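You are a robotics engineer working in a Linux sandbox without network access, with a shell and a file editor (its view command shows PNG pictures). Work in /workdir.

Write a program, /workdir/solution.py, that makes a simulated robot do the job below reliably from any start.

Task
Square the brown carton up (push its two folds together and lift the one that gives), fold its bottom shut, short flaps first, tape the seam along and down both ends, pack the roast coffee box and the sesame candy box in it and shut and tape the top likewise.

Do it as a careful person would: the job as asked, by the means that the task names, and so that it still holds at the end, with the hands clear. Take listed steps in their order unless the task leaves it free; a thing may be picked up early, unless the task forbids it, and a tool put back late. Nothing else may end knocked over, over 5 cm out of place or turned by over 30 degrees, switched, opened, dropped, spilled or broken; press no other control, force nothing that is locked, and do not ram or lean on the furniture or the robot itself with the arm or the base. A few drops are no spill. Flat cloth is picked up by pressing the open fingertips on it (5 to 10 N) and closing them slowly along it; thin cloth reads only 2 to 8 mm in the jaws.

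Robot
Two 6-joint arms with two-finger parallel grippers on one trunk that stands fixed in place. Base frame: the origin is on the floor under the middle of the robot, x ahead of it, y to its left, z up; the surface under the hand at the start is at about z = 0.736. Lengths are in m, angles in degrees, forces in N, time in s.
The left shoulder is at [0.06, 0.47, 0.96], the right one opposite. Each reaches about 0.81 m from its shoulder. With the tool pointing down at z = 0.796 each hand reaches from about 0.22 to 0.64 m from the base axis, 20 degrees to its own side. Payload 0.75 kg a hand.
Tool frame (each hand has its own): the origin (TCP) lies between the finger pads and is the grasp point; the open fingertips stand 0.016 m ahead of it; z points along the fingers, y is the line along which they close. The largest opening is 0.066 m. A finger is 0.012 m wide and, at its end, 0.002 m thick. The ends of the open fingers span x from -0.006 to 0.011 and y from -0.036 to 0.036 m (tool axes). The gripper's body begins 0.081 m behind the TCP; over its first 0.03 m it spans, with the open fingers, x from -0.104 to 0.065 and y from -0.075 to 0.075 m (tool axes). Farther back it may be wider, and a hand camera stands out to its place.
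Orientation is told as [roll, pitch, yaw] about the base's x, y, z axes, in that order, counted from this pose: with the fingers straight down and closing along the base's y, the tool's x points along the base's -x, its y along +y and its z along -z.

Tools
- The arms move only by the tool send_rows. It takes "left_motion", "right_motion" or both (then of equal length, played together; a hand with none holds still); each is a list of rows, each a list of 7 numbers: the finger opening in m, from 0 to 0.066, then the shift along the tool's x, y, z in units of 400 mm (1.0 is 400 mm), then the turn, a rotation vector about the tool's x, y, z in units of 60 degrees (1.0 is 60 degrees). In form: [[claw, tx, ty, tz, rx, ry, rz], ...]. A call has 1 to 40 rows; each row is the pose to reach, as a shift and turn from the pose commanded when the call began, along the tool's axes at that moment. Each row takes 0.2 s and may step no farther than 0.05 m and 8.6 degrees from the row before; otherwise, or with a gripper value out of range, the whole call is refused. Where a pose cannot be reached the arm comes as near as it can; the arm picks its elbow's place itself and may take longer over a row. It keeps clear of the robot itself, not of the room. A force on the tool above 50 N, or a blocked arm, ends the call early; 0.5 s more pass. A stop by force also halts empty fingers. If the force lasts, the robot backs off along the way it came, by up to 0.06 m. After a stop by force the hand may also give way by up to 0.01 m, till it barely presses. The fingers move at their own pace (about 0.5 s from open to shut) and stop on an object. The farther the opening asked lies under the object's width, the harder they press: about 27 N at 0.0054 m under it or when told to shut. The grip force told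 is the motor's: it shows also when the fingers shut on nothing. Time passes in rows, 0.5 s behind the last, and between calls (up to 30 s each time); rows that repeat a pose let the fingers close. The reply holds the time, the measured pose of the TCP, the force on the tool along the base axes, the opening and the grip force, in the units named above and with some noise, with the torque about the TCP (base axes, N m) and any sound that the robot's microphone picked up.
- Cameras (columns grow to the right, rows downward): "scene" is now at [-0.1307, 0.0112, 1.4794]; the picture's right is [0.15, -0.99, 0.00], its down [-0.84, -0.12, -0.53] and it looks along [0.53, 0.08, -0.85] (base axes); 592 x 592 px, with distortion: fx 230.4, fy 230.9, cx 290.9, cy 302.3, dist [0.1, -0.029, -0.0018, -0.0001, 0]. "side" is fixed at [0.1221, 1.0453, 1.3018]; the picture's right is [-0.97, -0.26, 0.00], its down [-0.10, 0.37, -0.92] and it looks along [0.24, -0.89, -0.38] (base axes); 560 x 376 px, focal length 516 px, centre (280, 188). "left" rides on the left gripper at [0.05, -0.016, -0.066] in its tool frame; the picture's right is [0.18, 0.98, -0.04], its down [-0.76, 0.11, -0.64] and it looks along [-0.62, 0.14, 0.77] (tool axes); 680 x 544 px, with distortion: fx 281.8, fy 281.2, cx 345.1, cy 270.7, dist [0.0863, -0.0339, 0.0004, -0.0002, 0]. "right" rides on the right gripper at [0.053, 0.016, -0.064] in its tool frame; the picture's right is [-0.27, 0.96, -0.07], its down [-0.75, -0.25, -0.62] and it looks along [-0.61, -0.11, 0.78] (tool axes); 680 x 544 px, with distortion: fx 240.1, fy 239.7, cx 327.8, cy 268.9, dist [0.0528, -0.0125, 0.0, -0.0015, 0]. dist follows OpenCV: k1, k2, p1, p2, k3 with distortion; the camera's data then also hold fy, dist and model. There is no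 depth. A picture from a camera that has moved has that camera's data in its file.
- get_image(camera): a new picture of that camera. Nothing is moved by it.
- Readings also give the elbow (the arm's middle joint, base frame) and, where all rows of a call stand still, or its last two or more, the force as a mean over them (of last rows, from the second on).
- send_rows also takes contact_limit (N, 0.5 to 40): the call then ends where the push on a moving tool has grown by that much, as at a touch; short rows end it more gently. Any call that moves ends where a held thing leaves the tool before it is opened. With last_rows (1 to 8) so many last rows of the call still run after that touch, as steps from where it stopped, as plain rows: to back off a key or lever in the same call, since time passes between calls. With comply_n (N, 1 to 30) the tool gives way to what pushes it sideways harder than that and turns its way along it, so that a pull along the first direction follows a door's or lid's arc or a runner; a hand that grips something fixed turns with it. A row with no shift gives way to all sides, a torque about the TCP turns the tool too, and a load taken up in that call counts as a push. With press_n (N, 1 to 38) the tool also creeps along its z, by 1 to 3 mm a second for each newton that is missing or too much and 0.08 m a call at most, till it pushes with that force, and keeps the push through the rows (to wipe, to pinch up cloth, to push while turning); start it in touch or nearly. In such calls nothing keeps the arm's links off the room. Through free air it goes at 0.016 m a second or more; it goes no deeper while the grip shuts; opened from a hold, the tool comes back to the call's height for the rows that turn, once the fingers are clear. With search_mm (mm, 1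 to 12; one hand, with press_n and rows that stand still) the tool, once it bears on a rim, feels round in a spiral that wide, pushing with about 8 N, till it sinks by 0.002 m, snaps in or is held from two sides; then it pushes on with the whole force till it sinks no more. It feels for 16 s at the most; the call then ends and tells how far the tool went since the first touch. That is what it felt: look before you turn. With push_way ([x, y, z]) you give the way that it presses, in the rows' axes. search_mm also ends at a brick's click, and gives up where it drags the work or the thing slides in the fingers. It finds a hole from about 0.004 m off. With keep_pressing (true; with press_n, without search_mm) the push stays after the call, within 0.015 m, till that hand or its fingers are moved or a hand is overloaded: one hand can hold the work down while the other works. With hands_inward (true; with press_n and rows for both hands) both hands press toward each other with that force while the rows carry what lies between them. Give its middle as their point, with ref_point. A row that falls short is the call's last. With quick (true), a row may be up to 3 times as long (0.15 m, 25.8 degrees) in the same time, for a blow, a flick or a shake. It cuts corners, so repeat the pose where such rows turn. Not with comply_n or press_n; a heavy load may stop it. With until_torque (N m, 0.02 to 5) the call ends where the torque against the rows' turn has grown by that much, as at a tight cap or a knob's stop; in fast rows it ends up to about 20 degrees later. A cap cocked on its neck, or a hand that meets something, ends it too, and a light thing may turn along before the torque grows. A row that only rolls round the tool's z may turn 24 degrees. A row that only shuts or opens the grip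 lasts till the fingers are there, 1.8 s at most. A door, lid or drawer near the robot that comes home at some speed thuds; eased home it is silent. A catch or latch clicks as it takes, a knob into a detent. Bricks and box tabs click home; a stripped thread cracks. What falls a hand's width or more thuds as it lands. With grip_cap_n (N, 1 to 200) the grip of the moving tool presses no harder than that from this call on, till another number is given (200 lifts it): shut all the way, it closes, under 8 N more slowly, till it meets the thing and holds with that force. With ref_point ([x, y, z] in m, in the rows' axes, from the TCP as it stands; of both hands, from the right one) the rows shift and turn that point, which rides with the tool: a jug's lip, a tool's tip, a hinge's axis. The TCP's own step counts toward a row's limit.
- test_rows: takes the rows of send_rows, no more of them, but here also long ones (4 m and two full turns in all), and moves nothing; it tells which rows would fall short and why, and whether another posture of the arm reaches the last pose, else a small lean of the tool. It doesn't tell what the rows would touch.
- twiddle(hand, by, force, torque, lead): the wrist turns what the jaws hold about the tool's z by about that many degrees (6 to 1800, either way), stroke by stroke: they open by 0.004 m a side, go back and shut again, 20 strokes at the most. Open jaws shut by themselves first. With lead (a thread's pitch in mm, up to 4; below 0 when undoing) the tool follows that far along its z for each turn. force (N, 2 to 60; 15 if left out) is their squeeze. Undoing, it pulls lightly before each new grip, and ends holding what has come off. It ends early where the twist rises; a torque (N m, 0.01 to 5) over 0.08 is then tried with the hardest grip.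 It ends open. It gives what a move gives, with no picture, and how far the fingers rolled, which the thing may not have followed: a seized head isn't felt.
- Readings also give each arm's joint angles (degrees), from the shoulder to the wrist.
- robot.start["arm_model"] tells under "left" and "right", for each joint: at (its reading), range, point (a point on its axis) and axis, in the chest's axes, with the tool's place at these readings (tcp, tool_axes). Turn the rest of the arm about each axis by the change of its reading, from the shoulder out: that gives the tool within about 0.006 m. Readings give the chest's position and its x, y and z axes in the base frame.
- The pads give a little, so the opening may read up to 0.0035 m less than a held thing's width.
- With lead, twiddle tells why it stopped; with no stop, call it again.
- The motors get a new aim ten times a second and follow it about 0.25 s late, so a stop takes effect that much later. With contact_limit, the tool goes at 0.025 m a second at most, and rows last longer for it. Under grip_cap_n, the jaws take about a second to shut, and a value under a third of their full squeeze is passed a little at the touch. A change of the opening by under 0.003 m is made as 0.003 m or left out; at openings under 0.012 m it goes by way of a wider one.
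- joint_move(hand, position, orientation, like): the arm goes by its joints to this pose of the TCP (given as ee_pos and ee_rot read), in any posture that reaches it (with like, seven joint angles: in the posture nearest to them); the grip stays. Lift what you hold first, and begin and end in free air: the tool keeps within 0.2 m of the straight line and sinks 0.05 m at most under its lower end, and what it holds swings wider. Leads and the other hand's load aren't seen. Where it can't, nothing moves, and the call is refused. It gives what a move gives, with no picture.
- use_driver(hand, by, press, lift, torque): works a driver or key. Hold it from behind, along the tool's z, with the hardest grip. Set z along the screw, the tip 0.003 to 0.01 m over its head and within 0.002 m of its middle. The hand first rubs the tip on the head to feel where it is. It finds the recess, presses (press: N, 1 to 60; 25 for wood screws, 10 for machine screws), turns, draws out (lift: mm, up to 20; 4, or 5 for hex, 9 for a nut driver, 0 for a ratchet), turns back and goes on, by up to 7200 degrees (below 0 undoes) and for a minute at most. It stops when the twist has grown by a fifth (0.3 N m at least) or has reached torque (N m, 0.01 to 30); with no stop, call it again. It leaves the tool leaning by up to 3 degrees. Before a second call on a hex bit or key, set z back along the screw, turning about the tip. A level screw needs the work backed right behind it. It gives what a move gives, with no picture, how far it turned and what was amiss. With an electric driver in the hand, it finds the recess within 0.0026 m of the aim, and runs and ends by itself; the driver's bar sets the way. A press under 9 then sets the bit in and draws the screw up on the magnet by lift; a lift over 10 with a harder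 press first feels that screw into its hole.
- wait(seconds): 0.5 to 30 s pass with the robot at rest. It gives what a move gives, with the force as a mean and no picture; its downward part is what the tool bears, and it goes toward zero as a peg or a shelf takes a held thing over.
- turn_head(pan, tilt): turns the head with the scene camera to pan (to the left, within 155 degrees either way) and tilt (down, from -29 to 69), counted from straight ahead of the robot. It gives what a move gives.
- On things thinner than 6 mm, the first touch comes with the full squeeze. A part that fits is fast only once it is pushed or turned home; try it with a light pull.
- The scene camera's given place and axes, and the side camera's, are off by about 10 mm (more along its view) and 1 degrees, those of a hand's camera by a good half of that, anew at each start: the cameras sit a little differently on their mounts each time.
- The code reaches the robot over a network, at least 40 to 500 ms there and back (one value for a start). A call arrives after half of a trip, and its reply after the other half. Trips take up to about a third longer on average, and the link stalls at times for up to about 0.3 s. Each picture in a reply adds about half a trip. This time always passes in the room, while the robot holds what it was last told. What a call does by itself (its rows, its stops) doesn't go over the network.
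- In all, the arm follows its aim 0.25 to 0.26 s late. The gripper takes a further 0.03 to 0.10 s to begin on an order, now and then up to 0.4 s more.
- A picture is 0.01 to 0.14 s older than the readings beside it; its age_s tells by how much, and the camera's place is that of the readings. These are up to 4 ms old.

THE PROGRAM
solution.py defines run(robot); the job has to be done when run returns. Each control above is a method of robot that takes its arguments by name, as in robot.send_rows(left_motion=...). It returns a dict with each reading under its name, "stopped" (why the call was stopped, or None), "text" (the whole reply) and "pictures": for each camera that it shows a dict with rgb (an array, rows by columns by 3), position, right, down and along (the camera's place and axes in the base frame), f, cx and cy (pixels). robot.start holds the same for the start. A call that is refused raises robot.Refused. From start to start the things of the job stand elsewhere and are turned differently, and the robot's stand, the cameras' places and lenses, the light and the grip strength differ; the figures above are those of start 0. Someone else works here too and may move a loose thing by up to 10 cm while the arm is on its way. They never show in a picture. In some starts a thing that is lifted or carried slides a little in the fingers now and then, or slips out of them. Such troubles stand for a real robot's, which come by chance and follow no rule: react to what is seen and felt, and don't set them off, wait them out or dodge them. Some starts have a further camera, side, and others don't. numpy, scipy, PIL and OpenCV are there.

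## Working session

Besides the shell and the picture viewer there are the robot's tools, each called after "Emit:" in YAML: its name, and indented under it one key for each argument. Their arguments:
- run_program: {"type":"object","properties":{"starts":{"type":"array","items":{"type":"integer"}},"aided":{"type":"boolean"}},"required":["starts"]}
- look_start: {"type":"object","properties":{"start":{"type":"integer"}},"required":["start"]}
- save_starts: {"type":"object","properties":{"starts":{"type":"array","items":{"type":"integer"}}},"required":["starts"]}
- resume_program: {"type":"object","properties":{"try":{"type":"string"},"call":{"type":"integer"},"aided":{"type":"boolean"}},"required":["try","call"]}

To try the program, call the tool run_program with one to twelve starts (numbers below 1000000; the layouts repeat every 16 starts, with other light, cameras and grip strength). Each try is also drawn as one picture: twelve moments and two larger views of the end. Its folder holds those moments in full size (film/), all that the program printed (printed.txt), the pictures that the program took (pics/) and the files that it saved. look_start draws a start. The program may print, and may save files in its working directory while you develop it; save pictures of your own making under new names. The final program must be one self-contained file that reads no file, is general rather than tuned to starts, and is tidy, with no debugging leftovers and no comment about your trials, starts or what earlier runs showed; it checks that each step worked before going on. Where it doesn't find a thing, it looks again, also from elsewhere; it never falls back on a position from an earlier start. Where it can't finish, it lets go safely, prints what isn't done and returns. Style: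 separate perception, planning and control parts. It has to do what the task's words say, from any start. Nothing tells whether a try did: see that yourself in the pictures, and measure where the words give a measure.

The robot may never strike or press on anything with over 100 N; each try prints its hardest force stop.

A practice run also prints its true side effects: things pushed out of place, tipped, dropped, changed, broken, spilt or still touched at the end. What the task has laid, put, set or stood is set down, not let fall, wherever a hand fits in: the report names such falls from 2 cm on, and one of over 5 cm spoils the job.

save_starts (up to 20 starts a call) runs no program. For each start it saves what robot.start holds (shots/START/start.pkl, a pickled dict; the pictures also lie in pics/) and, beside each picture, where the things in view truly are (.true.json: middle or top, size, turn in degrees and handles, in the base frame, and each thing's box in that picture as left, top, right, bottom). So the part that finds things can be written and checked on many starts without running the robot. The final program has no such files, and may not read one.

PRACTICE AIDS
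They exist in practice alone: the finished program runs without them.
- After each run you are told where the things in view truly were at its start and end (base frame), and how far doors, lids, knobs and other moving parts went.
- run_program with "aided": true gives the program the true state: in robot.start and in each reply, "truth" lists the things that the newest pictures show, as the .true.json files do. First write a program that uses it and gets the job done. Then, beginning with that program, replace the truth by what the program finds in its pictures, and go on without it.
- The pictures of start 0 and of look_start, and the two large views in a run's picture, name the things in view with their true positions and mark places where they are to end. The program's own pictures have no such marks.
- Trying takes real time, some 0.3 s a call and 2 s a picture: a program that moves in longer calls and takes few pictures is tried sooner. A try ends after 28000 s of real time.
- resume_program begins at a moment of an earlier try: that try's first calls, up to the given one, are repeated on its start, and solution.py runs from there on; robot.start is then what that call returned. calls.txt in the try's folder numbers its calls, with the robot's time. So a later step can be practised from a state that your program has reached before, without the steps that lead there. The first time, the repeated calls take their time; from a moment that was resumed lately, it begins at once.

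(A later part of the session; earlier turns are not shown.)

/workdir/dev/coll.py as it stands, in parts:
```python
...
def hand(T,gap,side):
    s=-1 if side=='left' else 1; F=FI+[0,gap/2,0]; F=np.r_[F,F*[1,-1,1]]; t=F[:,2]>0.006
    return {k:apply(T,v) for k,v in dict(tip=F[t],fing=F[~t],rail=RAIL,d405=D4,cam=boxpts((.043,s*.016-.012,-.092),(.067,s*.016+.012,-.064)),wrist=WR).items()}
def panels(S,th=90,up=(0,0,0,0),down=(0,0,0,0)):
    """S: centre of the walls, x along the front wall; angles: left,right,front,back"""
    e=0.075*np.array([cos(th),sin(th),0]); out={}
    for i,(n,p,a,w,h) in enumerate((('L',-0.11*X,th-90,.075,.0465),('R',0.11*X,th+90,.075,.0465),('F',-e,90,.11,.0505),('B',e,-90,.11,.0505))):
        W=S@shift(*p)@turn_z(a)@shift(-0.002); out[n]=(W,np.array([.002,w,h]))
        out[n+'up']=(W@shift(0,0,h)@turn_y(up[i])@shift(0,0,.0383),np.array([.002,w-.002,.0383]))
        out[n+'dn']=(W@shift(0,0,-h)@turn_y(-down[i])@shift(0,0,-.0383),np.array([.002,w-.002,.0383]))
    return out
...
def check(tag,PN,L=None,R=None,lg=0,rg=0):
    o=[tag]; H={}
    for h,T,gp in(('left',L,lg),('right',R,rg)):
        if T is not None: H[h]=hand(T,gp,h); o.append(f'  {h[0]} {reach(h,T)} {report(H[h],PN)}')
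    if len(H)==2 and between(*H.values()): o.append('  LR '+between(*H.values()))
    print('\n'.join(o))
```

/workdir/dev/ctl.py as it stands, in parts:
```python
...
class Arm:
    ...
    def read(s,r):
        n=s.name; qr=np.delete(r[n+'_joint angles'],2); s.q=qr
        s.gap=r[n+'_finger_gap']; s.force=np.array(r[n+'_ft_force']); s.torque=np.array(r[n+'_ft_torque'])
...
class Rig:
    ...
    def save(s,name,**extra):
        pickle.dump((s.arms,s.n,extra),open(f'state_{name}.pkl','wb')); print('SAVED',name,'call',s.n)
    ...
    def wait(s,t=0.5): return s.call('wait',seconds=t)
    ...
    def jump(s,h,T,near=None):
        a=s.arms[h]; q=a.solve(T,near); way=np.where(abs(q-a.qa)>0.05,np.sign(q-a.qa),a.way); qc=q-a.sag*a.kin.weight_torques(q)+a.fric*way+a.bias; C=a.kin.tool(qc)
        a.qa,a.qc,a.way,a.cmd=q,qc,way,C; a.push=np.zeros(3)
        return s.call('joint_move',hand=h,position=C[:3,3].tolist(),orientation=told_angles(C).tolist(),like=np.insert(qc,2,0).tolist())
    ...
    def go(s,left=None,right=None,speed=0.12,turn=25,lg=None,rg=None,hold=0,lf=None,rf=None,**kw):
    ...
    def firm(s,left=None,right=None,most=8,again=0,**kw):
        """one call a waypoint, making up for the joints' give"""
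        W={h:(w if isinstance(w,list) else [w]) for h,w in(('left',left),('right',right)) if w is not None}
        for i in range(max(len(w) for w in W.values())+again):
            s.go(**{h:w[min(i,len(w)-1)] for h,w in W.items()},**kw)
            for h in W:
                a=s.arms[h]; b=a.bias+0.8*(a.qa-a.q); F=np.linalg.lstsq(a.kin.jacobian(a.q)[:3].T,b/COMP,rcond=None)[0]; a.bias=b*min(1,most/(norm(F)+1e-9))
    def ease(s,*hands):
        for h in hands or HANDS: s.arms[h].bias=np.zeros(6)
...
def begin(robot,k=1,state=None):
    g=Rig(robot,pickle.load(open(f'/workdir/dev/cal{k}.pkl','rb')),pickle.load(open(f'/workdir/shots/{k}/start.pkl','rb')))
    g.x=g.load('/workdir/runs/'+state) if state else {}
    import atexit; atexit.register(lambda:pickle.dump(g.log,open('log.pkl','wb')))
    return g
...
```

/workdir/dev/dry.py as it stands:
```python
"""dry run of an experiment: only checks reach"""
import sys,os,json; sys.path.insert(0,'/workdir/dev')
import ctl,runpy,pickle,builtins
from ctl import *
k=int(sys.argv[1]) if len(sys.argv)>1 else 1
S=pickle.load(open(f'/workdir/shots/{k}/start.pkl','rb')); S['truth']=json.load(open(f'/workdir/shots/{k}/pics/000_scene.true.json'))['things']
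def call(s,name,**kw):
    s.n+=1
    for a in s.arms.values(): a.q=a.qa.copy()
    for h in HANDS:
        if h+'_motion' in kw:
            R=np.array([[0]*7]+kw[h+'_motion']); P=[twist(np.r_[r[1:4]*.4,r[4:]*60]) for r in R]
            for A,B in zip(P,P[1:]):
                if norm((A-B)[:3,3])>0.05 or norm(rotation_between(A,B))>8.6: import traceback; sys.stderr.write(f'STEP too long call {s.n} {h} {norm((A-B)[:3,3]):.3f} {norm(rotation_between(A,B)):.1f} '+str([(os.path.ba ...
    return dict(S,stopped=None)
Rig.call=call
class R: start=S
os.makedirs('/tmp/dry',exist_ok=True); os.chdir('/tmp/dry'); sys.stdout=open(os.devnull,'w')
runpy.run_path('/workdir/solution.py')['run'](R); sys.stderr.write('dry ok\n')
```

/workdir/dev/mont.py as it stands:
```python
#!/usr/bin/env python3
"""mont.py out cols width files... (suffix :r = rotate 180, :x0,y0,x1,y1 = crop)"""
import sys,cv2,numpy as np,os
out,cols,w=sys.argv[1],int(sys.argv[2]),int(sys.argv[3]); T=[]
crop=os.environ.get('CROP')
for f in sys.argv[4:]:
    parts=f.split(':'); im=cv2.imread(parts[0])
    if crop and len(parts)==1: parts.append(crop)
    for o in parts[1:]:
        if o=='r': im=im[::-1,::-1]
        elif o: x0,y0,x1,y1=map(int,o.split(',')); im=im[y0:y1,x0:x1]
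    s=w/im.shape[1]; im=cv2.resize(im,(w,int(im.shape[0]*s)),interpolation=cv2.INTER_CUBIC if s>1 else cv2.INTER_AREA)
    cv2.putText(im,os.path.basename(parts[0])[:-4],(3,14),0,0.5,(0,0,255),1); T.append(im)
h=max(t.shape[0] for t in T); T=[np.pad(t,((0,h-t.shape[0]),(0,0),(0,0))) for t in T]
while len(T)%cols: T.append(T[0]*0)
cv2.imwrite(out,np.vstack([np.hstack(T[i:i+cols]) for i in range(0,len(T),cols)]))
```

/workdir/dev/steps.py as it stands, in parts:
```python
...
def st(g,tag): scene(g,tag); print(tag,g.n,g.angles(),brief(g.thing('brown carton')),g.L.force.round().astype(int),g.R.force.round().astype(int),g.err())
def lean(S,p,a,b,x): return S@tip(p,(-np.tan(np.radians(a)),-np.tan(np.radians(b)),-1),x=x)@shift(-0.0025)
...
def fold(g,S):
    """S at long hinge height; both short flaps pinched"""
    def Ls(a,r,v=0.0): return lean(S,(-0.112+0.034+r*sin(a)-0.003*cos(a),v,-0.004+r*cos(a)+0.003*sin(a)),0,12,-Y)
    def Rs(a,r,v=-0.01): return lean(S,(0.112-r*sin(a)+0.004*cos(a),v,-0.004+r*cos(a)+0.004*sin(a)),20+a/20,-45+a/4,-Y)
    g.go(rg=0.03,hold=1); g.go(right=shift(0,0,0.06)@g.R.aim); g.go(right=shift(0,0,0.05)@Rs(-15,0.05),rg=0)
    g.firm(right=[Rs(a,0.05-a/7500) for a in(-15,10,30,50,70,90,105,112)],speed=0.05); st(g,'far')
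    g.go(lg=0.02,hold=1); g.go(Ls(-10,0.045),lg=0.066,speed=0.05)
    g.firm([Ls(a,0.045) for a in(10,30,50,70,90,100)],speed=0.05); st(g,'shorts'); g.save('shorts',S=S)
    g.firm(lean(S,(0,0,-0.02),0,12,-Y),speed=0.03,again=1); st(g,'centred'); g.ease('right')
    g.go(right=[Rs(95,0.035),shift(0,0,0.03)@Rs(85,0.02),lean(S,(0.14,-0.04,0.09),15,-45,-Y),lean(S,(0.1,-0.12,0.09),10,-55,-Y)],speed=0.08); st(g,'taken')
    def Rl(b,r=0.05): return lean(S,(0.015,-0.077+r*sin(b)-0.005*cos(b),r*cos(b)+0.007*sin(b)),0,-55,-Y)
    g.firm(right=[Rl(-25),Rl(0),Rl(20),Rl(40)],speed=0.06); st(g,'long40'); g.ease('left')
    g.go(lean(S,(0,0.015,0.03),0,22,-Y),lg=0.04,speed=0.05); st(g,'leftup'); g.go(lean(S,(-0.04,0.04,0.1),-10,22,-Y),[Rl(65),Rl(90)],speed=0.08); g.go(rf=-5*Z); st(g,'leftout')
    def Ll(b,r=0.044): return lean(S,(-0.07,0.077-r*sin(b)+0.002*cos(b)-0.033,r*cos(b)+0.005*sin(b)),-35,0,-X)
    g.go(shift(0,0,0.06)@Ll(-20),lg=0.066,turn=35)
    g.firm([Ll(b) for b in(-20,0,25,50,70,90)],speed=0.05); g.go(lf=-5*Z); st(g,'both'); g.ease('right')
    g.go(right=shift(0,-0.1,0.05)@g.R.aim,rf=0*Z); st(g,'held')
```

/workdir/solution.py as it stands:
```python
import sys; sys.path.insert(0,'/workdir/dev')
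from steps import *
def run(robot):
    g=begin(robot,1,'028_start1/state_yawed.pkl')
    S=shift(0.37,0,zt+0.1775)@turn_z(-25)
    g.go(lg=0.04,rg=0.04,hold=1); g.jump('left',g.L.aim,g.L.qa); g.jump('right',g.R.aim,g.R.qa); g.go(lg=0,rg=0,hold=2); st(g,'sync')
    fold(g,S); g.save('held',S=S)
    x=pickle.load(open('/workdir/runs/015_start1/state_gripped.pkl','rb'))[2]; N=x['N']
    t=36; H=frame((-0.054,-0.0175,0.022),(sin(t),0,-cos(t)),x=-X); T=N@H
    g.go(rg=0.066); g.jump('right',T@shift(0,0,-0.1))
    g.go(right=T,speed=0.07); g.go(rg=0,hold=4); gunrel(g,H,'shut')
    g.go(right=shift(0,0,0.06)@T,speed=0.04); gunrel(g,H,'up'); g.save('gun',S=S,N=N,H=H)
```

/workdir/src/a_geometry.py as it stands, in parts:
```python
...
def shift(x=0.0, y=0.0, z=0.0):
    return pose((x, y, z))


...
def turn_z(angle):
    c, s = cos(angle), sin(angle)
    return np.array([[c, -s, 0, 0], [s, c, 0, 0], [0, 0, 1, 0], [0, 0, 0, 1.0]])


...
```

Emit:
resume_program:
  try: "runs/028_start1"
  call: 72
  aided: true

```text
start 1: the program ran to its end; ended at 213 s after 59 calls; force stops 0; side effects: gift carton left bottom is still touched; parcel gun is still touched; gift carton front bottom is still touched; picture: runs/030_start1/film.png
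truly, at the start (base frame, m): brown carton middle [0.355, -0.009, 0.745], turned -109.0 degrees; roast coffee box middle [0.574, 0.076, 0.774], turned 138.0 degrees; brown carton inside top [0.313, 0.005, 0.821], turned -109.0 degrees; sesame candy box middle [0.395, 0.201, 0.764], turned 95.0 degrees; brown carton back wall middle [0.307, -0.152, 0.754], turned to 178.0 degrees (shut 90.0, open 0.0); brown carton back top flap middle [0.392, -0.18, 0.754], turned to 0.0 degrees (shut 90.0, open 0.0); brown carton back bottom flap middle [0.223, -0.123, 0.754], turned to 0.0 degrees (shut 90.0, open 0.0); brown carton front top flap middle [0.439, -0.038, 0.745], turned to 0.0 degrees (shut 90.0, open 0.0); brown carton left wall middle [0.366, 0.024, 0.751], turned to 2.0 degrees (shut 90.0, open 0.0); brown carton front bottom flap middle [0.271, 0.019, 0.745], turned to 0.0 degrees (shut 90.0, open 0.0); brown carton left top flap middle [0.447, -0.003, 0.751], turned to 0.0 degrees (shut 90.0, open 0.0); brown carton left bottom flap middle [0.286, 0.051, 0.751], turned to 0.0 degrees (shut 90.0, open 0.0); red tape gun middle [0.488, -0.407, 0.772], turned 14.0 degrees
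truly, at the end (base frame, m): brown carton middle [0.372, -0.02, 0.871], turned -1.0 degrees; roast coffee box middle [0.499, 0.419, 0.774], turned 138.0 degrees; brown carton inside top [0.373, 0.056, 0.916], turned -1.0 degrees; sesame candy box middle [0.356, 0.47, 0.764], turned 95.0 degrees; brown carton left bottom flap middle [0.301, 0.057, 0.907], turned to 105.0 degrees (shut 90.0, open 0.0); brown carton left wall middle [0.265, 0.059, 0.869], turned to 87.4 degrees (shut 90.0, open 0.0); red tape gun middle [0.486, -0.408, 0.826], turned 14.0 degrees; brown carton front bottom flap middle [0.37, -0.021, 0.96], turned to -1.6 degrees (shut 90.0, open 0.0); brown carton back bottom flap middle [0.38, 0.134, 0.96], turned to -1.3 degrees (shut 90.0, open 0.0); brown carton back wall middle [0.382, 0.133, 0.871], turned to 92.6 degrees (shut 90.0, open 0.0); brown carton left top flap middle [0.266, 0.059, 0.784], turned to -1.1 degrees (shut 90.0, open 0.0); brown carton right bottom flap middle [0.455, 0.056, 0.939], turned to 59.1 degrees (shut 90.0, open 0.0); brown carton front top flap middle [0.373, -0.02, 0.782], turned to 0.3 degrees (shut 90.0, open 0.0); brown carton back top flap middle [0.383, 0.133, 0.782], turned to 0.4 degrees (shut 90.0, open 0.0); brown carton right wall middle [0.489, 0.054, 0.873], turned to 87.4 degrees (shut 90.0, open 0.0); brown carton right top flap middle [0.489, 0.053, 0.788], turned to 0.8 degrees (shut 90.0, open 0.0)
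truly, parts that move: brown carton back wall turns from 90 (shut) to 0 (open) degrees: 178 at the start, 90.1 to 178 on the way, 92.6 at the end; brown carton back top flap turns from 90 (shut) to 0 (open) degrees: 0 at the start, 0 to 2.2 on the way, 0.4 at the end; brown carton back bottom flap turns from 90 (shut) to 0 (open) degrees: 0 at the start, -2.7 to 0 on the way, -1.3 at the end; brown carton front top flap turns from 90 (shut) to 0 (open) degrees: 0 at the start, -1.4 to 0.9 on the way, 0.3 at the end; brown carton left wall turns from 90 (shut) to 0 (open) degrees: 2 at the start, 2 to 89.9 on the way, 87.4 at the end; brown carton front bottom flap turns from 90 (shut) to 0 (open) degrees: 0 at the start, -2.1 to 9.8 on the way, -1.6 at the end; brown carton left top flap turns from 90 (shut) to 0 (open) degrees: 0 at the start, -1.1 to 0 on the way, -1.1 at the end; brown carton left bottom flap turns from 90 (shut) to 0 (open) degrees: 0 at the start, -0.5 to 107.3 on the way, 105 at the end
sync 77 bbf=-1 btf=1 bw=90 fbf=-1 ftf=1 lbf=1 ltf=-1 lw=90 rbf=-0 rtf=1 rw=90 ([0.336, -0.071, 0.869], -25.0, 90) [-1  1  3] [-6 -5  0] le[0 0 0] re[-2 -2 -4]
far 89 bbf=-1 btf=2 bw=93 fbf=3 ftf=-1 lbf=2 ltf=-1 lw=87 rbf=98 rtf=1 rw=87 ([0.333, -0.065, 0.869], -21.0, 90) [0 0 5] [-9 -5 16] le[-6 -2  0] re[-10  11   9]
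shorts 98 bbf=-1 btf=1 bw=92 fbf=1 ftf=-1 lbf=103 ltf=-1 lw=88 rbf=99 rtf=1 rw=88 ([0.342, -0.069, 0.869], -21.0, 90) [ 0 -2  7] [-4 -5 15] le[6 1 0] re[-1  3  8]
SAVED shorts call 98
centred 101 bbf=-1 btf=1 bw=92 fbf=1 ftf=-0 lbf=105 ltf=-1 lw=88 rbf=100 rtf=1 rw=88 ([0.342, -0.069, 0.869], -22.0, 90) [-9 10  0] [-2 -5 16] le[ 1  2 -3] re[-1  3  8]
taken 103 bbf=-1 btf=1 bw=93 fbf=-0 ftf=0 lbf=105 ltf=-1 lw=87 rbf=98 rtf=1 rw=87 ([0.342, -0.07, 0.869], -22.0, 90) [-6  8  1] [5 4 0] le[ 2  1 -1] re[0 1 3]
long40 108 bbf=-1 btf=1 bw=91 fbf=10 ftf=0 lbf=107 ltf=-1 lw=89 rbf=102 rtf=1 rw=89 ([0.36, -0.06, 0.881], -21.0, 94) [-5 13  2] [ -5 -10   3] le[16 12 -2] re[ 3 -3  2]
leftup 110 bbf=-1 btf=0 bw=92 fbf=1 ftf=0 lbf=63 ltf=-1 lw=88 rbf=59 rtf=1 rw=88 ([0.358, -0.042, 0.869], -20.0, 90) [ 8 -9  1] [-3 -4  1] le[ 0  0 -1] re[-2  2  1]
leftout 113 bbf=-1 btf=0 bw=92 fbf=1 ftf=0 lbf=62 ltf=-1 lw=88 rbf=59 rtf=1 rw=88 ([0.365, -0.021, 0.869], -20.0, 90) [ 6 -5  2] [-2 -3  2] le[2 0 0] re[-5  4 -6]
both 122 bbf=-1 btf=0 bw=93 fbf=-2 ftf=0 lbf=102 ltf=-1 lw=87 rbf=59 rtf=1 rw=87 ([0.373, -0.02, 0.87], -1.0, 90) [1 0 7] [-1 -2  2] le[ 0  0 -5] re[-5  4 -7]
held 124 bbf=-1 btf=0 bw=93 fbf=-2 ftf=0 lbf=105 ltf=-1 lw=87 rbf=59 rtf=1 rw=87 ([0.372, -0.02, 0.871], -1.0, 90) [1 0 6] [ 4  4 -2] le[-1  1 -7] re[0 1 4]
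SAVED held call 124
shut 129 gun dev centre [1. 1. 1.] handle [2. 0. 0.] tilt 0 F [-4.8 -1.1  4.9] T [ 0.07  0.13 -0.03] gap 21.6 dq [-0.2 -0.  -0.2  0.1 -0.4 -0.5]
up 131 gun dev centre [2. 1. 1.] handle [3. 0. 0.] tilt 1 F [ 0.4 -1.7 -4.9] T [-0.13  0.26  0.02] gap 21.6 dq [ 0.   0.6  0.3  0.1 -0.6  0. ]
SAVED gun call 131
```

```bash
cd /workdir/runs/030_start1;  CROP=220,150,420,330 python3 ../../dev/mont.py /workdir/view/a.png 3 520 shot_shorts.png shot_taken.png shot_long40.png; cat > /tmp/t.py <<'E'
import sys; sys.path.insert(0,'/workdir/dev')
from coll import *; from steps import lean,zt
S=shift(0.37,0,zt+0.127)@turn_z(-25); T=S@shift(0,0,0.0505)
def Rl(b,r=0.05): return lean(T,(0.015,-0.077+r*sin(b)-0.005*cos(b),r*cos(b)+0.007*sin(b)),0,-55,-Y)
for b in(0,10,20,30,40): check(f'long {b}',panels(S,90,(105,100,b,0)),lean(T,(0,0,-0.02),0,12,-Y),Rl(b),0.066,0)
E
python3 /tmp/t.py
```

```text
long 0
  l 0.560 [ 52  41  56  11  78 115] tip-Lup 3, tip-Rup -1, fing-Lup 11, fing-Rup 4, rail-Bup 13, d405-Bup 1
  r 0.343 [ 47   1 122  77  15 -87] tip-Fup -0, fing-Fup 7
long 10
  l 0.560 [ 52  41  56  11  78 115] tip-Lup 3, tip-Rup -1, fing-Lup 11, fing-Rup 4, rail-Bup 13, d405-Bup 1
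  r 0.351 [ 47   2 120  75  15 -85] tip-Fup 1, fing-Fup 10
long 20
  l 0.560 [ 52  41  56  11  78 115] tip-Lup 3, tip-Rup -1, fing-Lup 11, fing-Rup 4, rail-Bup 13, d405-Bup 1, cam-Fup 2
  r 0.358 [ 48   4 119  75  14 -84] tip-Fup 2, fing-Fup 12
long 30
  l 0.560 [ 52  41  56  11  78 115] tip-Lup 3, tip-Rup -1, fing-Lup 11, fing-Rup 4, rail-Bup 13, d405-Bup 1, cam-Fup 3
  r 0.365 [ 48   5 117  75  14 -84] tip-Fup 3, fing-Fup 15
  LR cam/tip 17, cam/fing 17
long 40
  l 0.560 [ 52  41  56  11  78 115] tip-Lup 3, tip-Rup -1, fing-Lup 11, fing-Rup 4, rail-Bup 13, d405-Bup 1, cam-Fup 8
  r 0.370 [ 49   7 116  76  14 -85] tip-Fup 3
  LR cam/tip 17, cam/fing 13
```

View /workdir/view/a.png

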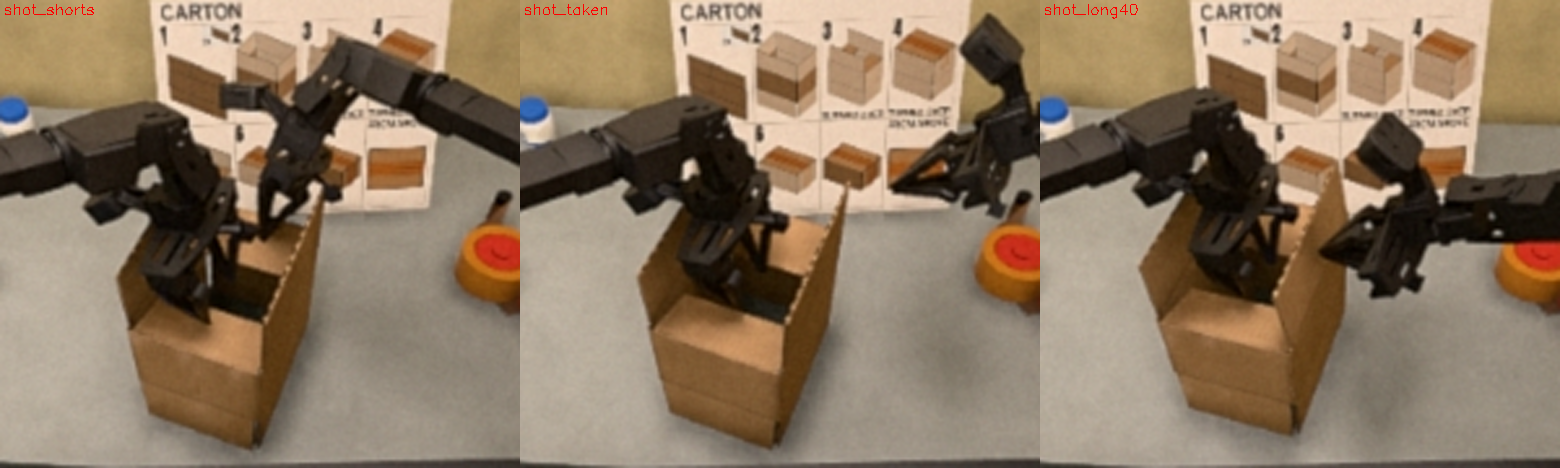

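```bash
cd /workdir
python3 - <<'E'
s=open('dev/steps.py').read()
s=s.replace("    g.firm(lean(S,(0,0,-0.02),0,12,-Y),speed=0.03,again=1); st(g,'centred'); g.ease('right')","""def fold2(g,S):
    def Rs(a,r,v=-0.01): return lean(S,(0.112-r*sin(a)+0.004*cos(a),v,-0.004+r*cos(a)+0.004*sin(a)),20+a/20,-45+a/4,-Y)
    g.firm(lean(S,(0,0.015,-0.011),0,16,-Y),speed=0.03,again=1); st(g,'centred'); g.ease('right')""")
s=s.replace("def Rl(b,r=0.05)","def Rl(b,r=0.058)").replace("[Rl(-25),Rl(0),Rl(20),Rl(40)]","[Rl(-25),Rl(0),Rl(18),Rl(36),Rl(54)]").replace("lean(S,(0,0.015,0.03),0,22,-Y),lg=0.04","lean(S,(0,0.02,0.04),0,22,-Y),lg=0.04").replace("[Rl(65),Rl(90)]","[Rl(72,0.055),Rl(90,0.05)]")
open('dev/steps.py','w').write(s)
s=open('solution.py').read()
s=s.replace("028_start1/state_yawed","030_start1/state_shorts").replace("    g.go(lg=0.04,rg=0.04,hold=1); g.jump('left',g.L.aim,g.L.qa); g.jump('right',g.R.aim,g.R.qa); g.go(lg=0,rg=0,hold=2); st(g,'sync')\n    fold(g,S)","    fold2(g,S)").replace("shift(0.37,0,zt+0.1775)@turn_z(-25)","shift(0.372,0.001,zt+0.1775)@turn_z(-22)")
open('solution.py','w').write(s)
E
sed -i 's/boxpts((.043,s\*.016-.012,-.092),(.067,s\*.016+.012,-.064))/boxpts((.04,s*.016-.016,-.095),(.073,s*.016+.016,-.06))/' dev/coll.py
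python3 dev/dry.py 2>&1 | tail -3
```

```text
dry ok
```

Emit:
resume_program:
  try: "runs/030_start1"
  call: 98
  aided: true

```text
start 1: the program ran to its end; ended at 213 s after 34 calls; force stops 0; side effects: gift carton left bottom is still touched; parcel gun is still touched; gift carton front bottom is still touched; picture: runs/031_start1/film.png
truly, at the start (base frame, m): brown carton middle [0.355, -0.009, 0.745], turned -109.0 degrees; roast coffee box middle [0.574, 0.076, 0.774], turned 138.0 degrees; brown carton inside top [0.313, 0.005, 0.821], turned -109.0 degrees; sesame candy box middle [0.395, 0.201, 0.764], turned 95.0 degrees; brown carton back wall middle [0.307, -0.152, 0.754], turned to 178.0 degrees (shut 90.0, open 0.0); brown carton back top flap middle [0.392, -0.18, 0.754], turned to 0.0 degrees (shut 90.0, open 0.0); brown carton back bottom flap middle [0.223, -0.123, 0.754], turned to 0.0 degrees (shut 90.0, open 0.0); brown carton front top flap middle [0.439, -0.038, 0.745], turned to 0.0 degrees (shut 90.0, open 0.0); brown carton left wall middle [0.366, 0.024, 0.751], turned to 2.0 degrees (shut 90.0, open 0.0); brown carton front bottom flap middle [0.271, 0.019, 0.745], turned to 0.0 degrees (shut 90.0, open 0.0); brown carton left top flap middle [0.447, -0.003, 0.751], turned to 0.0 degrees (shut 90.0, open 0.0); brown carton left bottom flap middle [0.286, 0.051, 0.751], turned to 0.0 degrees (shut 90.0, open 0.0); red tape gun middle [0.488, -0.407, 0.772], turned 14.0 degrees
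truly, at the end (base frame, m): brown carton middle [0.371, -0.019, 0.87], turned 2.0 degrees; roast coffee box middle [0.499, 0.419, 0.774], turned 138.0 degrees; brown carton inside top [0.369, 0.058, 0.915], turned 2.0 degrees; sesame candy box middle [0.356, 0.47, 0.764], turned 95.0 degrees; brown carton left bottom flap middle [0.297, 0.054, 0.906], turned to 106.2 degrees (shut 90.0, open 0.0); brown carton left wall middle [0.26, 0.055, 0.869], turned to 87.6 degrees (shut 90.0, open 0.0); red tape gun middle [0.486, -0.407, 0.827], turned 14.0 degrees; brown carton front bottom flap middle [0.371, -0.02, 0.959], turned to -1.9 degrees (shut 90.0, open 0.0); brown carton back bottom flap middle [0.372, 0.136, 0.959], turned to -1.3 degrees (shut 90.0, open 0.0); brown carton back wall middle [0.373, 0.135, 0.87], turned to 92.4 degrees (shut 90.0, open 0.0); brown carton left top flap middle [0.26, 0.055, 0.784], turned to -1.1 degrees (shut 90.0, open 0.0); brown carton right bottom flap middle [0.451, 0.062, 0.937], turned to 59.0 degrees (shut 90.0, open 0.0); brown carton front top flap middle [0.372, -0.019, 0.781], turned to 0.5 degrees (shut 90.0, open 0.0); brown carton back top flap middle [0.373, 0.134, 0.781], turned to 1.1 degrees (shut 90.0, open 0.0); brown carton right wall middle [0.484, 0.061, 0.871], turned to 87.6 degrees (shut 90.0, open 0.0); brown carton right top flap middle [0.484, 0.061, 0.786], turned to 0.8 degrees (shut 90.0, open 0.0)
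truly, parts that move: brown carton back wall turns from 90 (shut) to 0 (open) degrees: 178 at the start, 89.6 to 178 on the way, 92.4 at the end; brown carton back top flap turns from 90 (shut) to 0 (open) degrees: 0 at the start, 0 to 2.2 on the way, 1.1 at the end; brown carton back bottom flap turns from 90 (shut) to 0 (open) degrees: 0 at the start, -3.6 to 0 on the way, -1.3 at the end; brown carton front top flap turns from 90 (shut) to 0 (open) degrees: 0 at the start, -1.6 to 0.9 on the way, 0.5 at the end; brown carton left wall turns from 90 (shut) to 0 (open) degrees: 2 at the start, 2 to 90.3 on the way, 87.6 at the end; brown carton front bottom flap turns from 90 (shut) to 0 (open) degrees: 0 at the start, -3 to 9.5 on the way, -1.9 at the end; brown carton left top flap turns from 90 (shut) to 0 (open) degrees: 0 at the start, -1.1 to 0 on the way, -1.1 at the end; brown carton left bottom flap turns from 90 (shut) to 0 (open) degrees: 0 at the start, -0.5 to 106.2 on the way, 106.2 at the end
centred 101 bbf=-4 btf=1 bw=93 fbf=1 ftf=-1 lbf=101 ltf=-1 lw=87 rbf=99 rtf=1 rw=87 ([0.342, -0.069, 0.869], -21.0, 90) [-5  2  2] [-2 -5 16] le[-1 -1 -2] re[-1  3  8]
taken 103 bbf=-3 btf=2 bw=92 fbf=0 ftf=-2 lbf=98 ltf=-1 lw=88 rbf=96 rtf=1 rw=88 ([0.344, -0.066, 0.869], -21.0, 90) [-5  2  2] [5 3 0] le[ 2  0 -2] re[0 0 3]
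long40 109 bbf=-1 btf=2 bw=90 fbf=10 ftf=-2 lbf=102 ltf=-1 lw=90 rbf=102 rtf=1 rw=90 ([0.374, -0.048, 0.893], -19.0, 100) [-1 11  1] [ -6 -12   5] le[25 19 -3] re[ 3 -3  2]
leftup 111 bbf=-1 btf=2 bw=92 fbf=1 ftf=-1 lbf=58 ltf=-1 lw=88 rbf=59 rtf=1 rw=88 ([0.367, -0.007, 0.869], -23.0, 90) [ 0 -1 -3] [-2 -4  0] le[ 0 -1 -1] re[-3  5  2]
leftout 114 bbf=-1 btf=2 bw=92 fbf=1 ftf=-1 lbf=58 ltf=-1 lw=88 rbf=59 rtf=1 rw=88 ([0.367, -0.007, 0.869], -23.0, 90) [ 6 -5  1] [ 1  0 -1] le[ 1 -1  1] re[ -9   3 -11]
both 123 bbf=-1 btf=1 bw=92 fbf=-2 ftf=0 lbf=103 ltf=-1 lw=88 rbf=59 rtf=1 rw=88 ([0.372, -0.019, 0.869], 1.0, 90) [1 2 7] [ 1 -1  1] le[-1  0 -5] re[ -9   3 -11]
held 125 bbf=-1 btf=1 bw=92 fbf=-2 ftf=0 lbf=106 ltf=-1 lw=88 rbf=59 rtf=1 rw=88 ([0.372, -0.019, 0.87], 1.0, 90) [0 3 6] [5 3 0] le[-1  1 -7] re[1 1 3]
SAVED held call 125
shut 130 gun dev centre [2. 1. 2.] handle [2. 0. 1.] tilt 1 F [-4.9 -1.3  5.4] T [0.18 0.19 0.11] gap 21.6 dq [-0.2  0.3 -0.3 -0.  -0.2 -0.6]
up 132 gun dev centre [2. 0. 2.] handle [2. 0. 1.] tilt 1 F [-0.1 -2.3 -4.7] T [-0.04  0.28 -0.05] gap 21.6 dq [ 0.   0.7  0.3 -0.8 -0.2  0.9]
SAVED gun call 132
```

```bash
cd /workdir
cat > solution.py <<'E'
import sys; sys.path.insert(0,'/workdir/dev')
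from steps import *
def run(robot):
    g=begin(robot,1,'030_start1/state_shorts.pkl')
    S=shift(0.372,0.001,zt+0.1775)@turn_z(-21.5); g.wait(15); g.ease()
    g.go(shift(0,0,0.11)@g.L.aim,shift(0,0,0.11)@g.R.aim,speed=0.05); st(g,'up')
    def Ll(b,r=0.055): return lean(S,(-0.0,0.077-r*sin(b)+0.003*cos(b),r*cos(b)+0.004*sin(b)),0,45,Y)
    def Rl(b,r=0.055): return lean(S,(0.0,-0.077+r*sin(b)-0.003*cos(b),r*cos(b)+0.004*sin(b)),0,-45,-Y)
    g.go(shift(0,0.1,0.02)@g.L.aim,shift(0,0,0.06)@Rl(-25),lg=0); g.jump('left',shift(0,0,0.06)@Ll(-25))
    g.go(Ll(-25),Rl(-25)); g.save('beside',S=S)
    for b in(0,10,20,30,45,60,75,90):
        g.firm(Ll(b),Rl(b),speed=0.04,most=12); st(g,f'b{b}')
    g.save('both',S=S)
E
python3 dev/dry.py 2>&1 | tail -3
```

```text
    if q is None: raise Failure(f'{s.name} cannot reach {T[:3,3]} z={T[:3,2]}')
                  ^^^^^^^^^^^^^^^^^^^^^^^^^^^^^^^^^^^^^^^^^^^^^^^^^^^^^^^^^^^^^
a_geometry.Failure: right cannot reach [ 0.442 -0.047  1.031] z=[-0.265  0.417 -0.869]
```

Emit:
resume_program:
  try: "runs/030_start1"
  call: 98
  aided: true

```text
start 1: the program crashed; ended at 187 s after 1 calls; force stops 0; side effects: gift carton left bottom is still touched; gift carton right bottom is still touched; gift carton front bottom is still touched; picture: runs/032_start1/film.png
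truly, at the start (base frame, m): brown carton middle [0.355, -0.009, 0.745], turned -109.0 degrees; roast coffee box middle [0.574, 0.076, 0.774], turned 138.0 degrees; brown carton inside top [0.313, 0.005, 0.821], turned -109.0 degrees; sesame candy box middle [0.395, 0.201, 0.764], turned 95.0 degrees; brown carton back wall middle [0.307, -0.152, 0.754], turned to 178.0 degrees (shut 90.0, open 0.0); brown carton back top flap middle [0.392, -0.18, 0.754], turned to 0.0 degrees (shut 90.0, open 0.0); brown carton back bottom flap middle [0.223, -0.123, 0.754], turned to 0.0 degrees (shut 90.0, open 0.0); brown carton front top flap middle [0.439, -0.038, 0.745], turned to 0.0 degrees (shut 90.0, open 0.0); brown carton left wall middle [0.366, 0.024, 0.751], turned to 2.0 degrees (shut 90.0, open 0.0); brown carton front bottom flap middle [0.271, 0.019, 0.745], turned to 0.0 degrees (shut 90.0, open 0.0); brown carton left top flap middle [0.447, -0.003, 0.751], turned to 0.0 degrees (shut 90.0, open 0.0); brown carton left bottom flap middle [0.286, 0.051, 0.751], turned to 0.0 degrees (shut 90.0, open 0.0); red tape gun middle [0.488, -0.407, 0.772], turned 14.0 degrees
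truly, at the end (base frame, m): brown carton middle [0.342, -0.069, 0.869], turned -22.0 degrees; roast coffee box middle [0.499, 0.419, 0.774], turned 138.0 degrees; brown carton inside top [0.37, 0.003, 0.914], turned -22.0 degrees; sesame candy box middle [0.356, 0.47, 0.764], turned 95.0 degrees; brown carton right bottom flap middle [0.442, -0.024, 0.91], turned to 98.9 degrees (shut 90.0, open 0.0); brown carton left bottom flap middle [0.303, 0.028, 0.907], turned to 104.1 degrees (shut 90.0, open 0.0); brown carton right wall middle [0.477, -0.039, 0.869], turned to 87.5 degrees (shut 90.0, open 0.0); brown carton back bottom flap middle [0.404, 0.073, 0.958], turned to -1.4 degrees (shut 90.0, open 0.0); brown carton back wall middle [0.404, 0.072, 0.869], turned to 92.5 degrees (shut 90.0, open 0.0); brown carton front bottom flap middle [0.342, -0.068, 0.958], turned to 0.7 degrees (shut 90.0, open 0.0); brown carton left wall middle [0.269, 0.043, 0.869], turned to 87.5 degrees (shut 90.0, open 0.0); brown carton right top flap middle [0.476, -0.039, 0.784], turned to 0.8 degrees (shut 90.0, open 0.0); brown carton left top flap middle [0.268, 0.043, 0.784], turned to -1.1 degrees (shut 90.0, open 0.0); brown carton back top flap middle [0.404, 0.071, 0.781], turned to 1.0 degrees (shut 90.0, open 0.0); brown carton front top flap middle [0.342, -0.069, 0.781], turned to -0.6 degrees (shut 90.0, open 0.0); carton leaflet middle [0.757, -0.111, 0.876], turned -88.0 degrees
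truly, parts that move: brown carton back wall turns from 90 (shut) to 0 (open) degrees: 178 at the start, 92.5 to 178 on the way, 92.5 at the end; brown carton back top flap turns from 90 (shut) to 0 (open) degrees: 0 at the start, 0 to 1 on the way, 1 at the end; brown carton back bottom flap turns from 90 (shut) to 0 (open) degrees: 0 at the start, -1.4 to 0 on the way, -1.4 at the end; brown carton front top flap turns from 90 (shut) to 0 (open) degrees: 0 at the start, -0.6 to 0 on the way, -0.6 at the end; brown carton left wall turns from 90 (shut) to 0 (open) degrees: 2 at the start, 2 to 87.5 on the way, 87.5 at the end; brown carton front bottom flap turns from 90 (shut) to 0 (open) degrees: 0 at the start, 0 to 0.7 on the way, 0.7 at the end; brown carton left top flap turns from 90 (shut) to 0 (open) degrees: 0 at the start, -1.1 to 0 on the way, -1.1 at the end; brown carton left bottom flap turns from 90 (shut) to 0 (open) degrees: 0 at the start, 0 to 104.1 on the way, 104.1 at the end
Traceback (most recent call last):
  File "solution.py", line 6, in run
    g.go(shift(0,0,0.11)@g.L.aim,shift(0,0,0.11)@g.R.aim,speed=0.05); st(g,'up')
    ~~~~^^^^^^^^^^^^^^^^^^^^^^^^^^^^^^^^^^^^^^^^^^^^^^^^^^^^^^^^^^^^
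  File "/workdir/dev/ctl.py", line 86, in go
    return s.play({h:p+[p[-1]]*hold for h,p in P.items()},**kw)
           ~~~~~~^^^^^^^^^^^^^^^^^^^^^^^^^^^^^^^^^^^^^^^^^^^^^^
  File "/workdir/dev/ctl.py", line 55, in play
    q2=a.solve(T,q); way=np.clip(way+(q2-q)/0.15,-1,1); q=q2
  File "/workdir/dev/ctl.py", line 23, in solve
    if q is None: raise Failure(f'{s.name} cannot reach {T[:3,3]} z={T[:3,2]}')
                  ^^^^^^^^^^^^^^^^^^^^^^^^^^^^^^^^^^^^^^^^^^^^^^^^^^^^^^^^^^^^^
a_geometry.Failure: right cannot reach [ 0.442 -0.047  1.031] z=[-0.265  0.417 -0.869]
```

```bash
cd /workdir && sed -i 's/shift(0,0,0.11)@g.R.aim,speed=0.05/lean(S,(0.08,-0.015,0.095),10,-35,-Y),speed=0.05/' solution.py && python3 dev/dry.py 2>&1 | tail -3
```

```text
dry ok
```

Emit:
resume_program:
  try: "runs/030_start1"
  call: 98
  aided: true

```text
start 1: the program ran to its end; ended at 210 s after 22 calls; force stops 0; side effects: gift carton back bottom is still touched; gift carton front bottom is still touched; picture: runs/033_start1/film.png
truly, at the start (base frame, m): brown carton middle [0.355, -0.009, 0.745], turned -109.0 degrees; roast coffee box middle [0.574, 0.076, 0.774], turned 138.0 degrees; brown carton inside top [0.313, 0.005, 0.821], turned -109.0 degrees; sesame candy box middle [0.395, 0.201, 0.764], turned 95.0 degrees; brown carton back wall middle [0.307, -0.152, 0.754], turned to 178.0 degrees (shut 90.0, open 0.0); brown carton back top flap middle [0.392, -0.18, 0.754], turned to 0.0 degrees (shut 90.0, open 0.0); brown carton back bottom flap middle [0.223, -0.123, 0.754], turned to 0.0 degrees (shut 90.0, open 0.0); brown carton front top flap middle [0.439, -0.038, 0.745], turned to 0.0 degrees (shut 90.0, open 0.0); brown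 carton left wall middle [0.366, 0.024, 0.751], turned to 2.0 degrees (shut 90.0, open 0.0); brown carton front bottom flap middle [0.271, 0.019, 0.745], turned to 0.0 degrees (shut 90.0, open 0.0); brown carton left top flap middle [0.447, -0.003, 0.751], turned to 0.0 degrees (shut 90.0, open 0.0); brown carton left bottom flap middle [0.286, 0.051, 0.751], turned to 0.0 degrees (shut 90.0, open 0.0); red tape gun middle [0.488, -0.407, 0.772], turned 14.0 degrees
truly, at the end (base frame, m): brown carton middle [0.31, 0.009, 0.869], turned -63.0 degrees; roast coffee box middle [0.499, 0.419, 0.774], turned 138.0 degrees; brown carton inside top [0.378, 0.044, 0.914], turned -63.0 degrees; sesame candy box middle [0.356, 0.47, 0.764], turned 95.0 degrees; brown carton back bottom flap middle [0.443, 0.078, 0.958], turned to 5.3 degrees (shut 90.0, open 0.0); brown carton front bottom flap middle [0.312, 0.01, 0.958], turned to 4.2 degrees (shut 90.0, open 0.0); brown carton back wall middle [0.446, 0.08, 0.869], turned to 90.0 degrees (shut 90.0, open 0.0); brown carton right bottom flap middle [0.414, -0.026, 0.936], turned to 58.8 degrees (shut 90.0, open 0.0); brown carton left bottom flap middle [0.342, 0.114, 0.934], turned to 61.9 degrees (shut 90.0, open 0.0); brown carton left wall middle [0.327, 0.144, 0.869], turned to 90.0 degrees (shut 90.0, open 0.0); brown carton back top flap middle [0.446, 0.079, 0.781], turned to 1.4 degrees (shut 90.0, open 0.0); brown carton front top flap middle [0.309, 0.008, 0.781], turned to -1.5 degrees (shut 90.0, open 0.0); brown carton right top flap middle [0.429, -0.055, 0.784], turned to 0.8 degrees (shut 90.0, open 0.0); brown carton left top flap middle [0.326, 0.144, 0.784], turned to -1.1 degrees (shut 90.0, open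 0.0); carton leaflet middle [0.757, -0.111, 0.876], turned -88.0 degrees
truly, parts that move: brown carton back wall turns from 90 (shut) to 0 (open) degrees: 178 at the start, 90 to 178 on the way, 90 at the end; brown carton back top flap turns from 90 (shut) to 0 (open) degrees: 0 at the start, 0 to 1.4 on the way, 1.4 at the end; brown carton back bottom flap turns from 90 (shut) to 0 (open) degrees: 0 at the start, -1.4 to 5.3 on the way, 5.3 at the end; brown carton front top flap turns from 90 (shut) to 0 (open) degrees: 0 at the start, -1.5 to 0 on the way, -1.5 at the end; brown carton left wall turns from 90 (shut) to 0 (open) degrees: 2 at the start, 2 to 90 on the way, 90 at the end; brown carton front bottom flap turns from 90 (shut) to 0 (open) degrees: 0 at the start, 0 to 5.3 on the way, 4.2 at the end; brown carton left top flap turns from 90 (shut) to 0 (open) degrees: 0 at the start, -1.1 to 0 on the way, -1.1 at the end; brown carton left bottom flap turns from 90 (shut) to 0 (open) degrees: 0 at the start, 0 to 104.1 on the way, 61.9 at the end
up 101 bbf=-1 btf=1 bw=92 fbf=1 ftf=-0 lbf=62 ltf=-1 lw=88 rbf=59 rtf=1 rw=88 ([0.342, -0.069, 0.869], -22.0, 90) [-6  8 -4] [7 6 1] le[3 1 1] re[1 1 2]
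SAVED beside call 104
b0 106 bbf=1 btf=1 bw=92 fbf=1 ftf=-0 lbf=62 ltf=-1 lw=88 rbf=59 rtf=1 rw=88 ([0.342, -0.069, 0.869], -22.0, 90) [-6  6 -1] [-4 -6 -1] le[4 2 0] re[ 1 -1 -4]
b10 108 bbf=5 btf=1 bw=90 fbf=5 ftf=-0 lbf=62 ltf=-1 lw=90 rbf=59 rtf=1 rw=90 ([0.345, -0.066, 0.869], -23.0, 90) [-5 10  0] [ -6 -12  -1] le[10 10  0] re[ 1 -3 -2]
b20 110 bbf=5 btf=1 bw=90 fbf=5 ftf=-0 lbf=62 ltf=-1 lw=90 rbf=59 rtf=1 rw=90 ([0.345, -0.06, 0.869], -24.0, 90) [ 0 17  1] [-11 -20   0] le[21 20 -2] re[ 2 -8 -3]
  ! 111 {'stopped': 'stopped in row 2 (left hand): the arm was blocked (hand on something outside); the commanded pose is now the measured one'}
b30 112 bbf=5 btf=1 bw=90 fbf=5 ftf=-0 lbf=62 ltf=-1 lw=90 rbf=59 rtf=1 rw=90 ([0.346, -0.05, 0.869], -29.0, 90) [ 1  0 -1] [1 2 0] le[0 0 0] re[0 0 0]
  ! 113 {'stopped': 'stopped in row 6 (left hand): the arm was blocked (hand on something outside); the commanded pose is now the measured one'}
b45 114 bbf=5 btf=1 bw=90 fbf=5 ftf=-0 lbf=62 ltf=-1 lw=90 rbf=59 rtf=1 rw=90 ([0.341, -0.038, 0.869], -34.0, 90) [-1  3  0] [1 0 0] le[0 0 0] re[0 0 0]
  ! 115 {'stopped': 'stopped in row 7 (left hand): the arm was blocked (hand on something outside); the commanded pose is now the measured one'}
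b60 116 bbf=4 btf=0 bw=90 fbf=4 ftf=-0 lbf=62 ltf=-1 lw=90 rbf=59 rtf=1 rw=90 ([0.327, -0.018, 0.869], -46.0, 90) [0 0 0] [ 1  2 -1] le[0 0 0] re[0 0 0]
  ! 117 {'stopped': 'stopped in row 8 (left hand): the arm was blocked; the commanded pose is now the measured one'}
b75 118 bbf=5 btf=0 bw=90 fbf=4 ftf=-0 lbf=62 ltf=-1 lw=90 rbf=59 rtf=1 rw=90 ([0.313, 0.004, 0.869], -58.0, 90) [1 0 0] [ 0  0 -1] le[0 0 0] re[0 0 0]
  ! 119 {'stopped': 'stopped in row 9 (left hand): the arm was blocked; the commanded pose is now the measured one'}
b90 120 bbf=5 btf=1 bw=90 fbf=4 ftf=-2 lbf=62 ltf=-1 lw=90 rbf=59 rtf=1 rw=90 ([0.31, 0.009, 0.869], -63.0, 90) [3 0 3] [ 0 -4  2] le[0 0 0] re[0 0 0]
SAVED both call 120
```

```bash
cd /workdir
python3 - <<'E'
s=open('dev/steps.py').read()
s=s.replace("""    g.firm(right=[Rl(-25),Rl(0),Rl(18),Rl(36),Rl(54)],speed=0.06); st(g,'long40'); g.ease('left')""","""    g.go(right=[Rl(-25),Rl(-2)],speed=0.06); g.save('wedged',S=S); W=g.L.aim; v=S[:3,1]
    g.go(W,Rl(6),lf=-2*v,rf=2*v-2*Z)
    for b in(10,17,25,35,45,55): g.firm(W,Rl(b),speed=0.04,most=6); st(g,f'long{b}')
    g.ease('left'); g.go(lf=0*Z,rf=-3*Z); st(g,'eased')""")
s=s.replace("g.go(rf=-5*Z); st(g,'leftout')","g.go(rf=-10*Z); st(g,'leftout')")
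open('dev/steps.py','w').write(s)
E
cp runs/031_start1/solution.py solution.py; python3 dev/dry.py 2>&1 | tail -3
```

```text
dry ok
```

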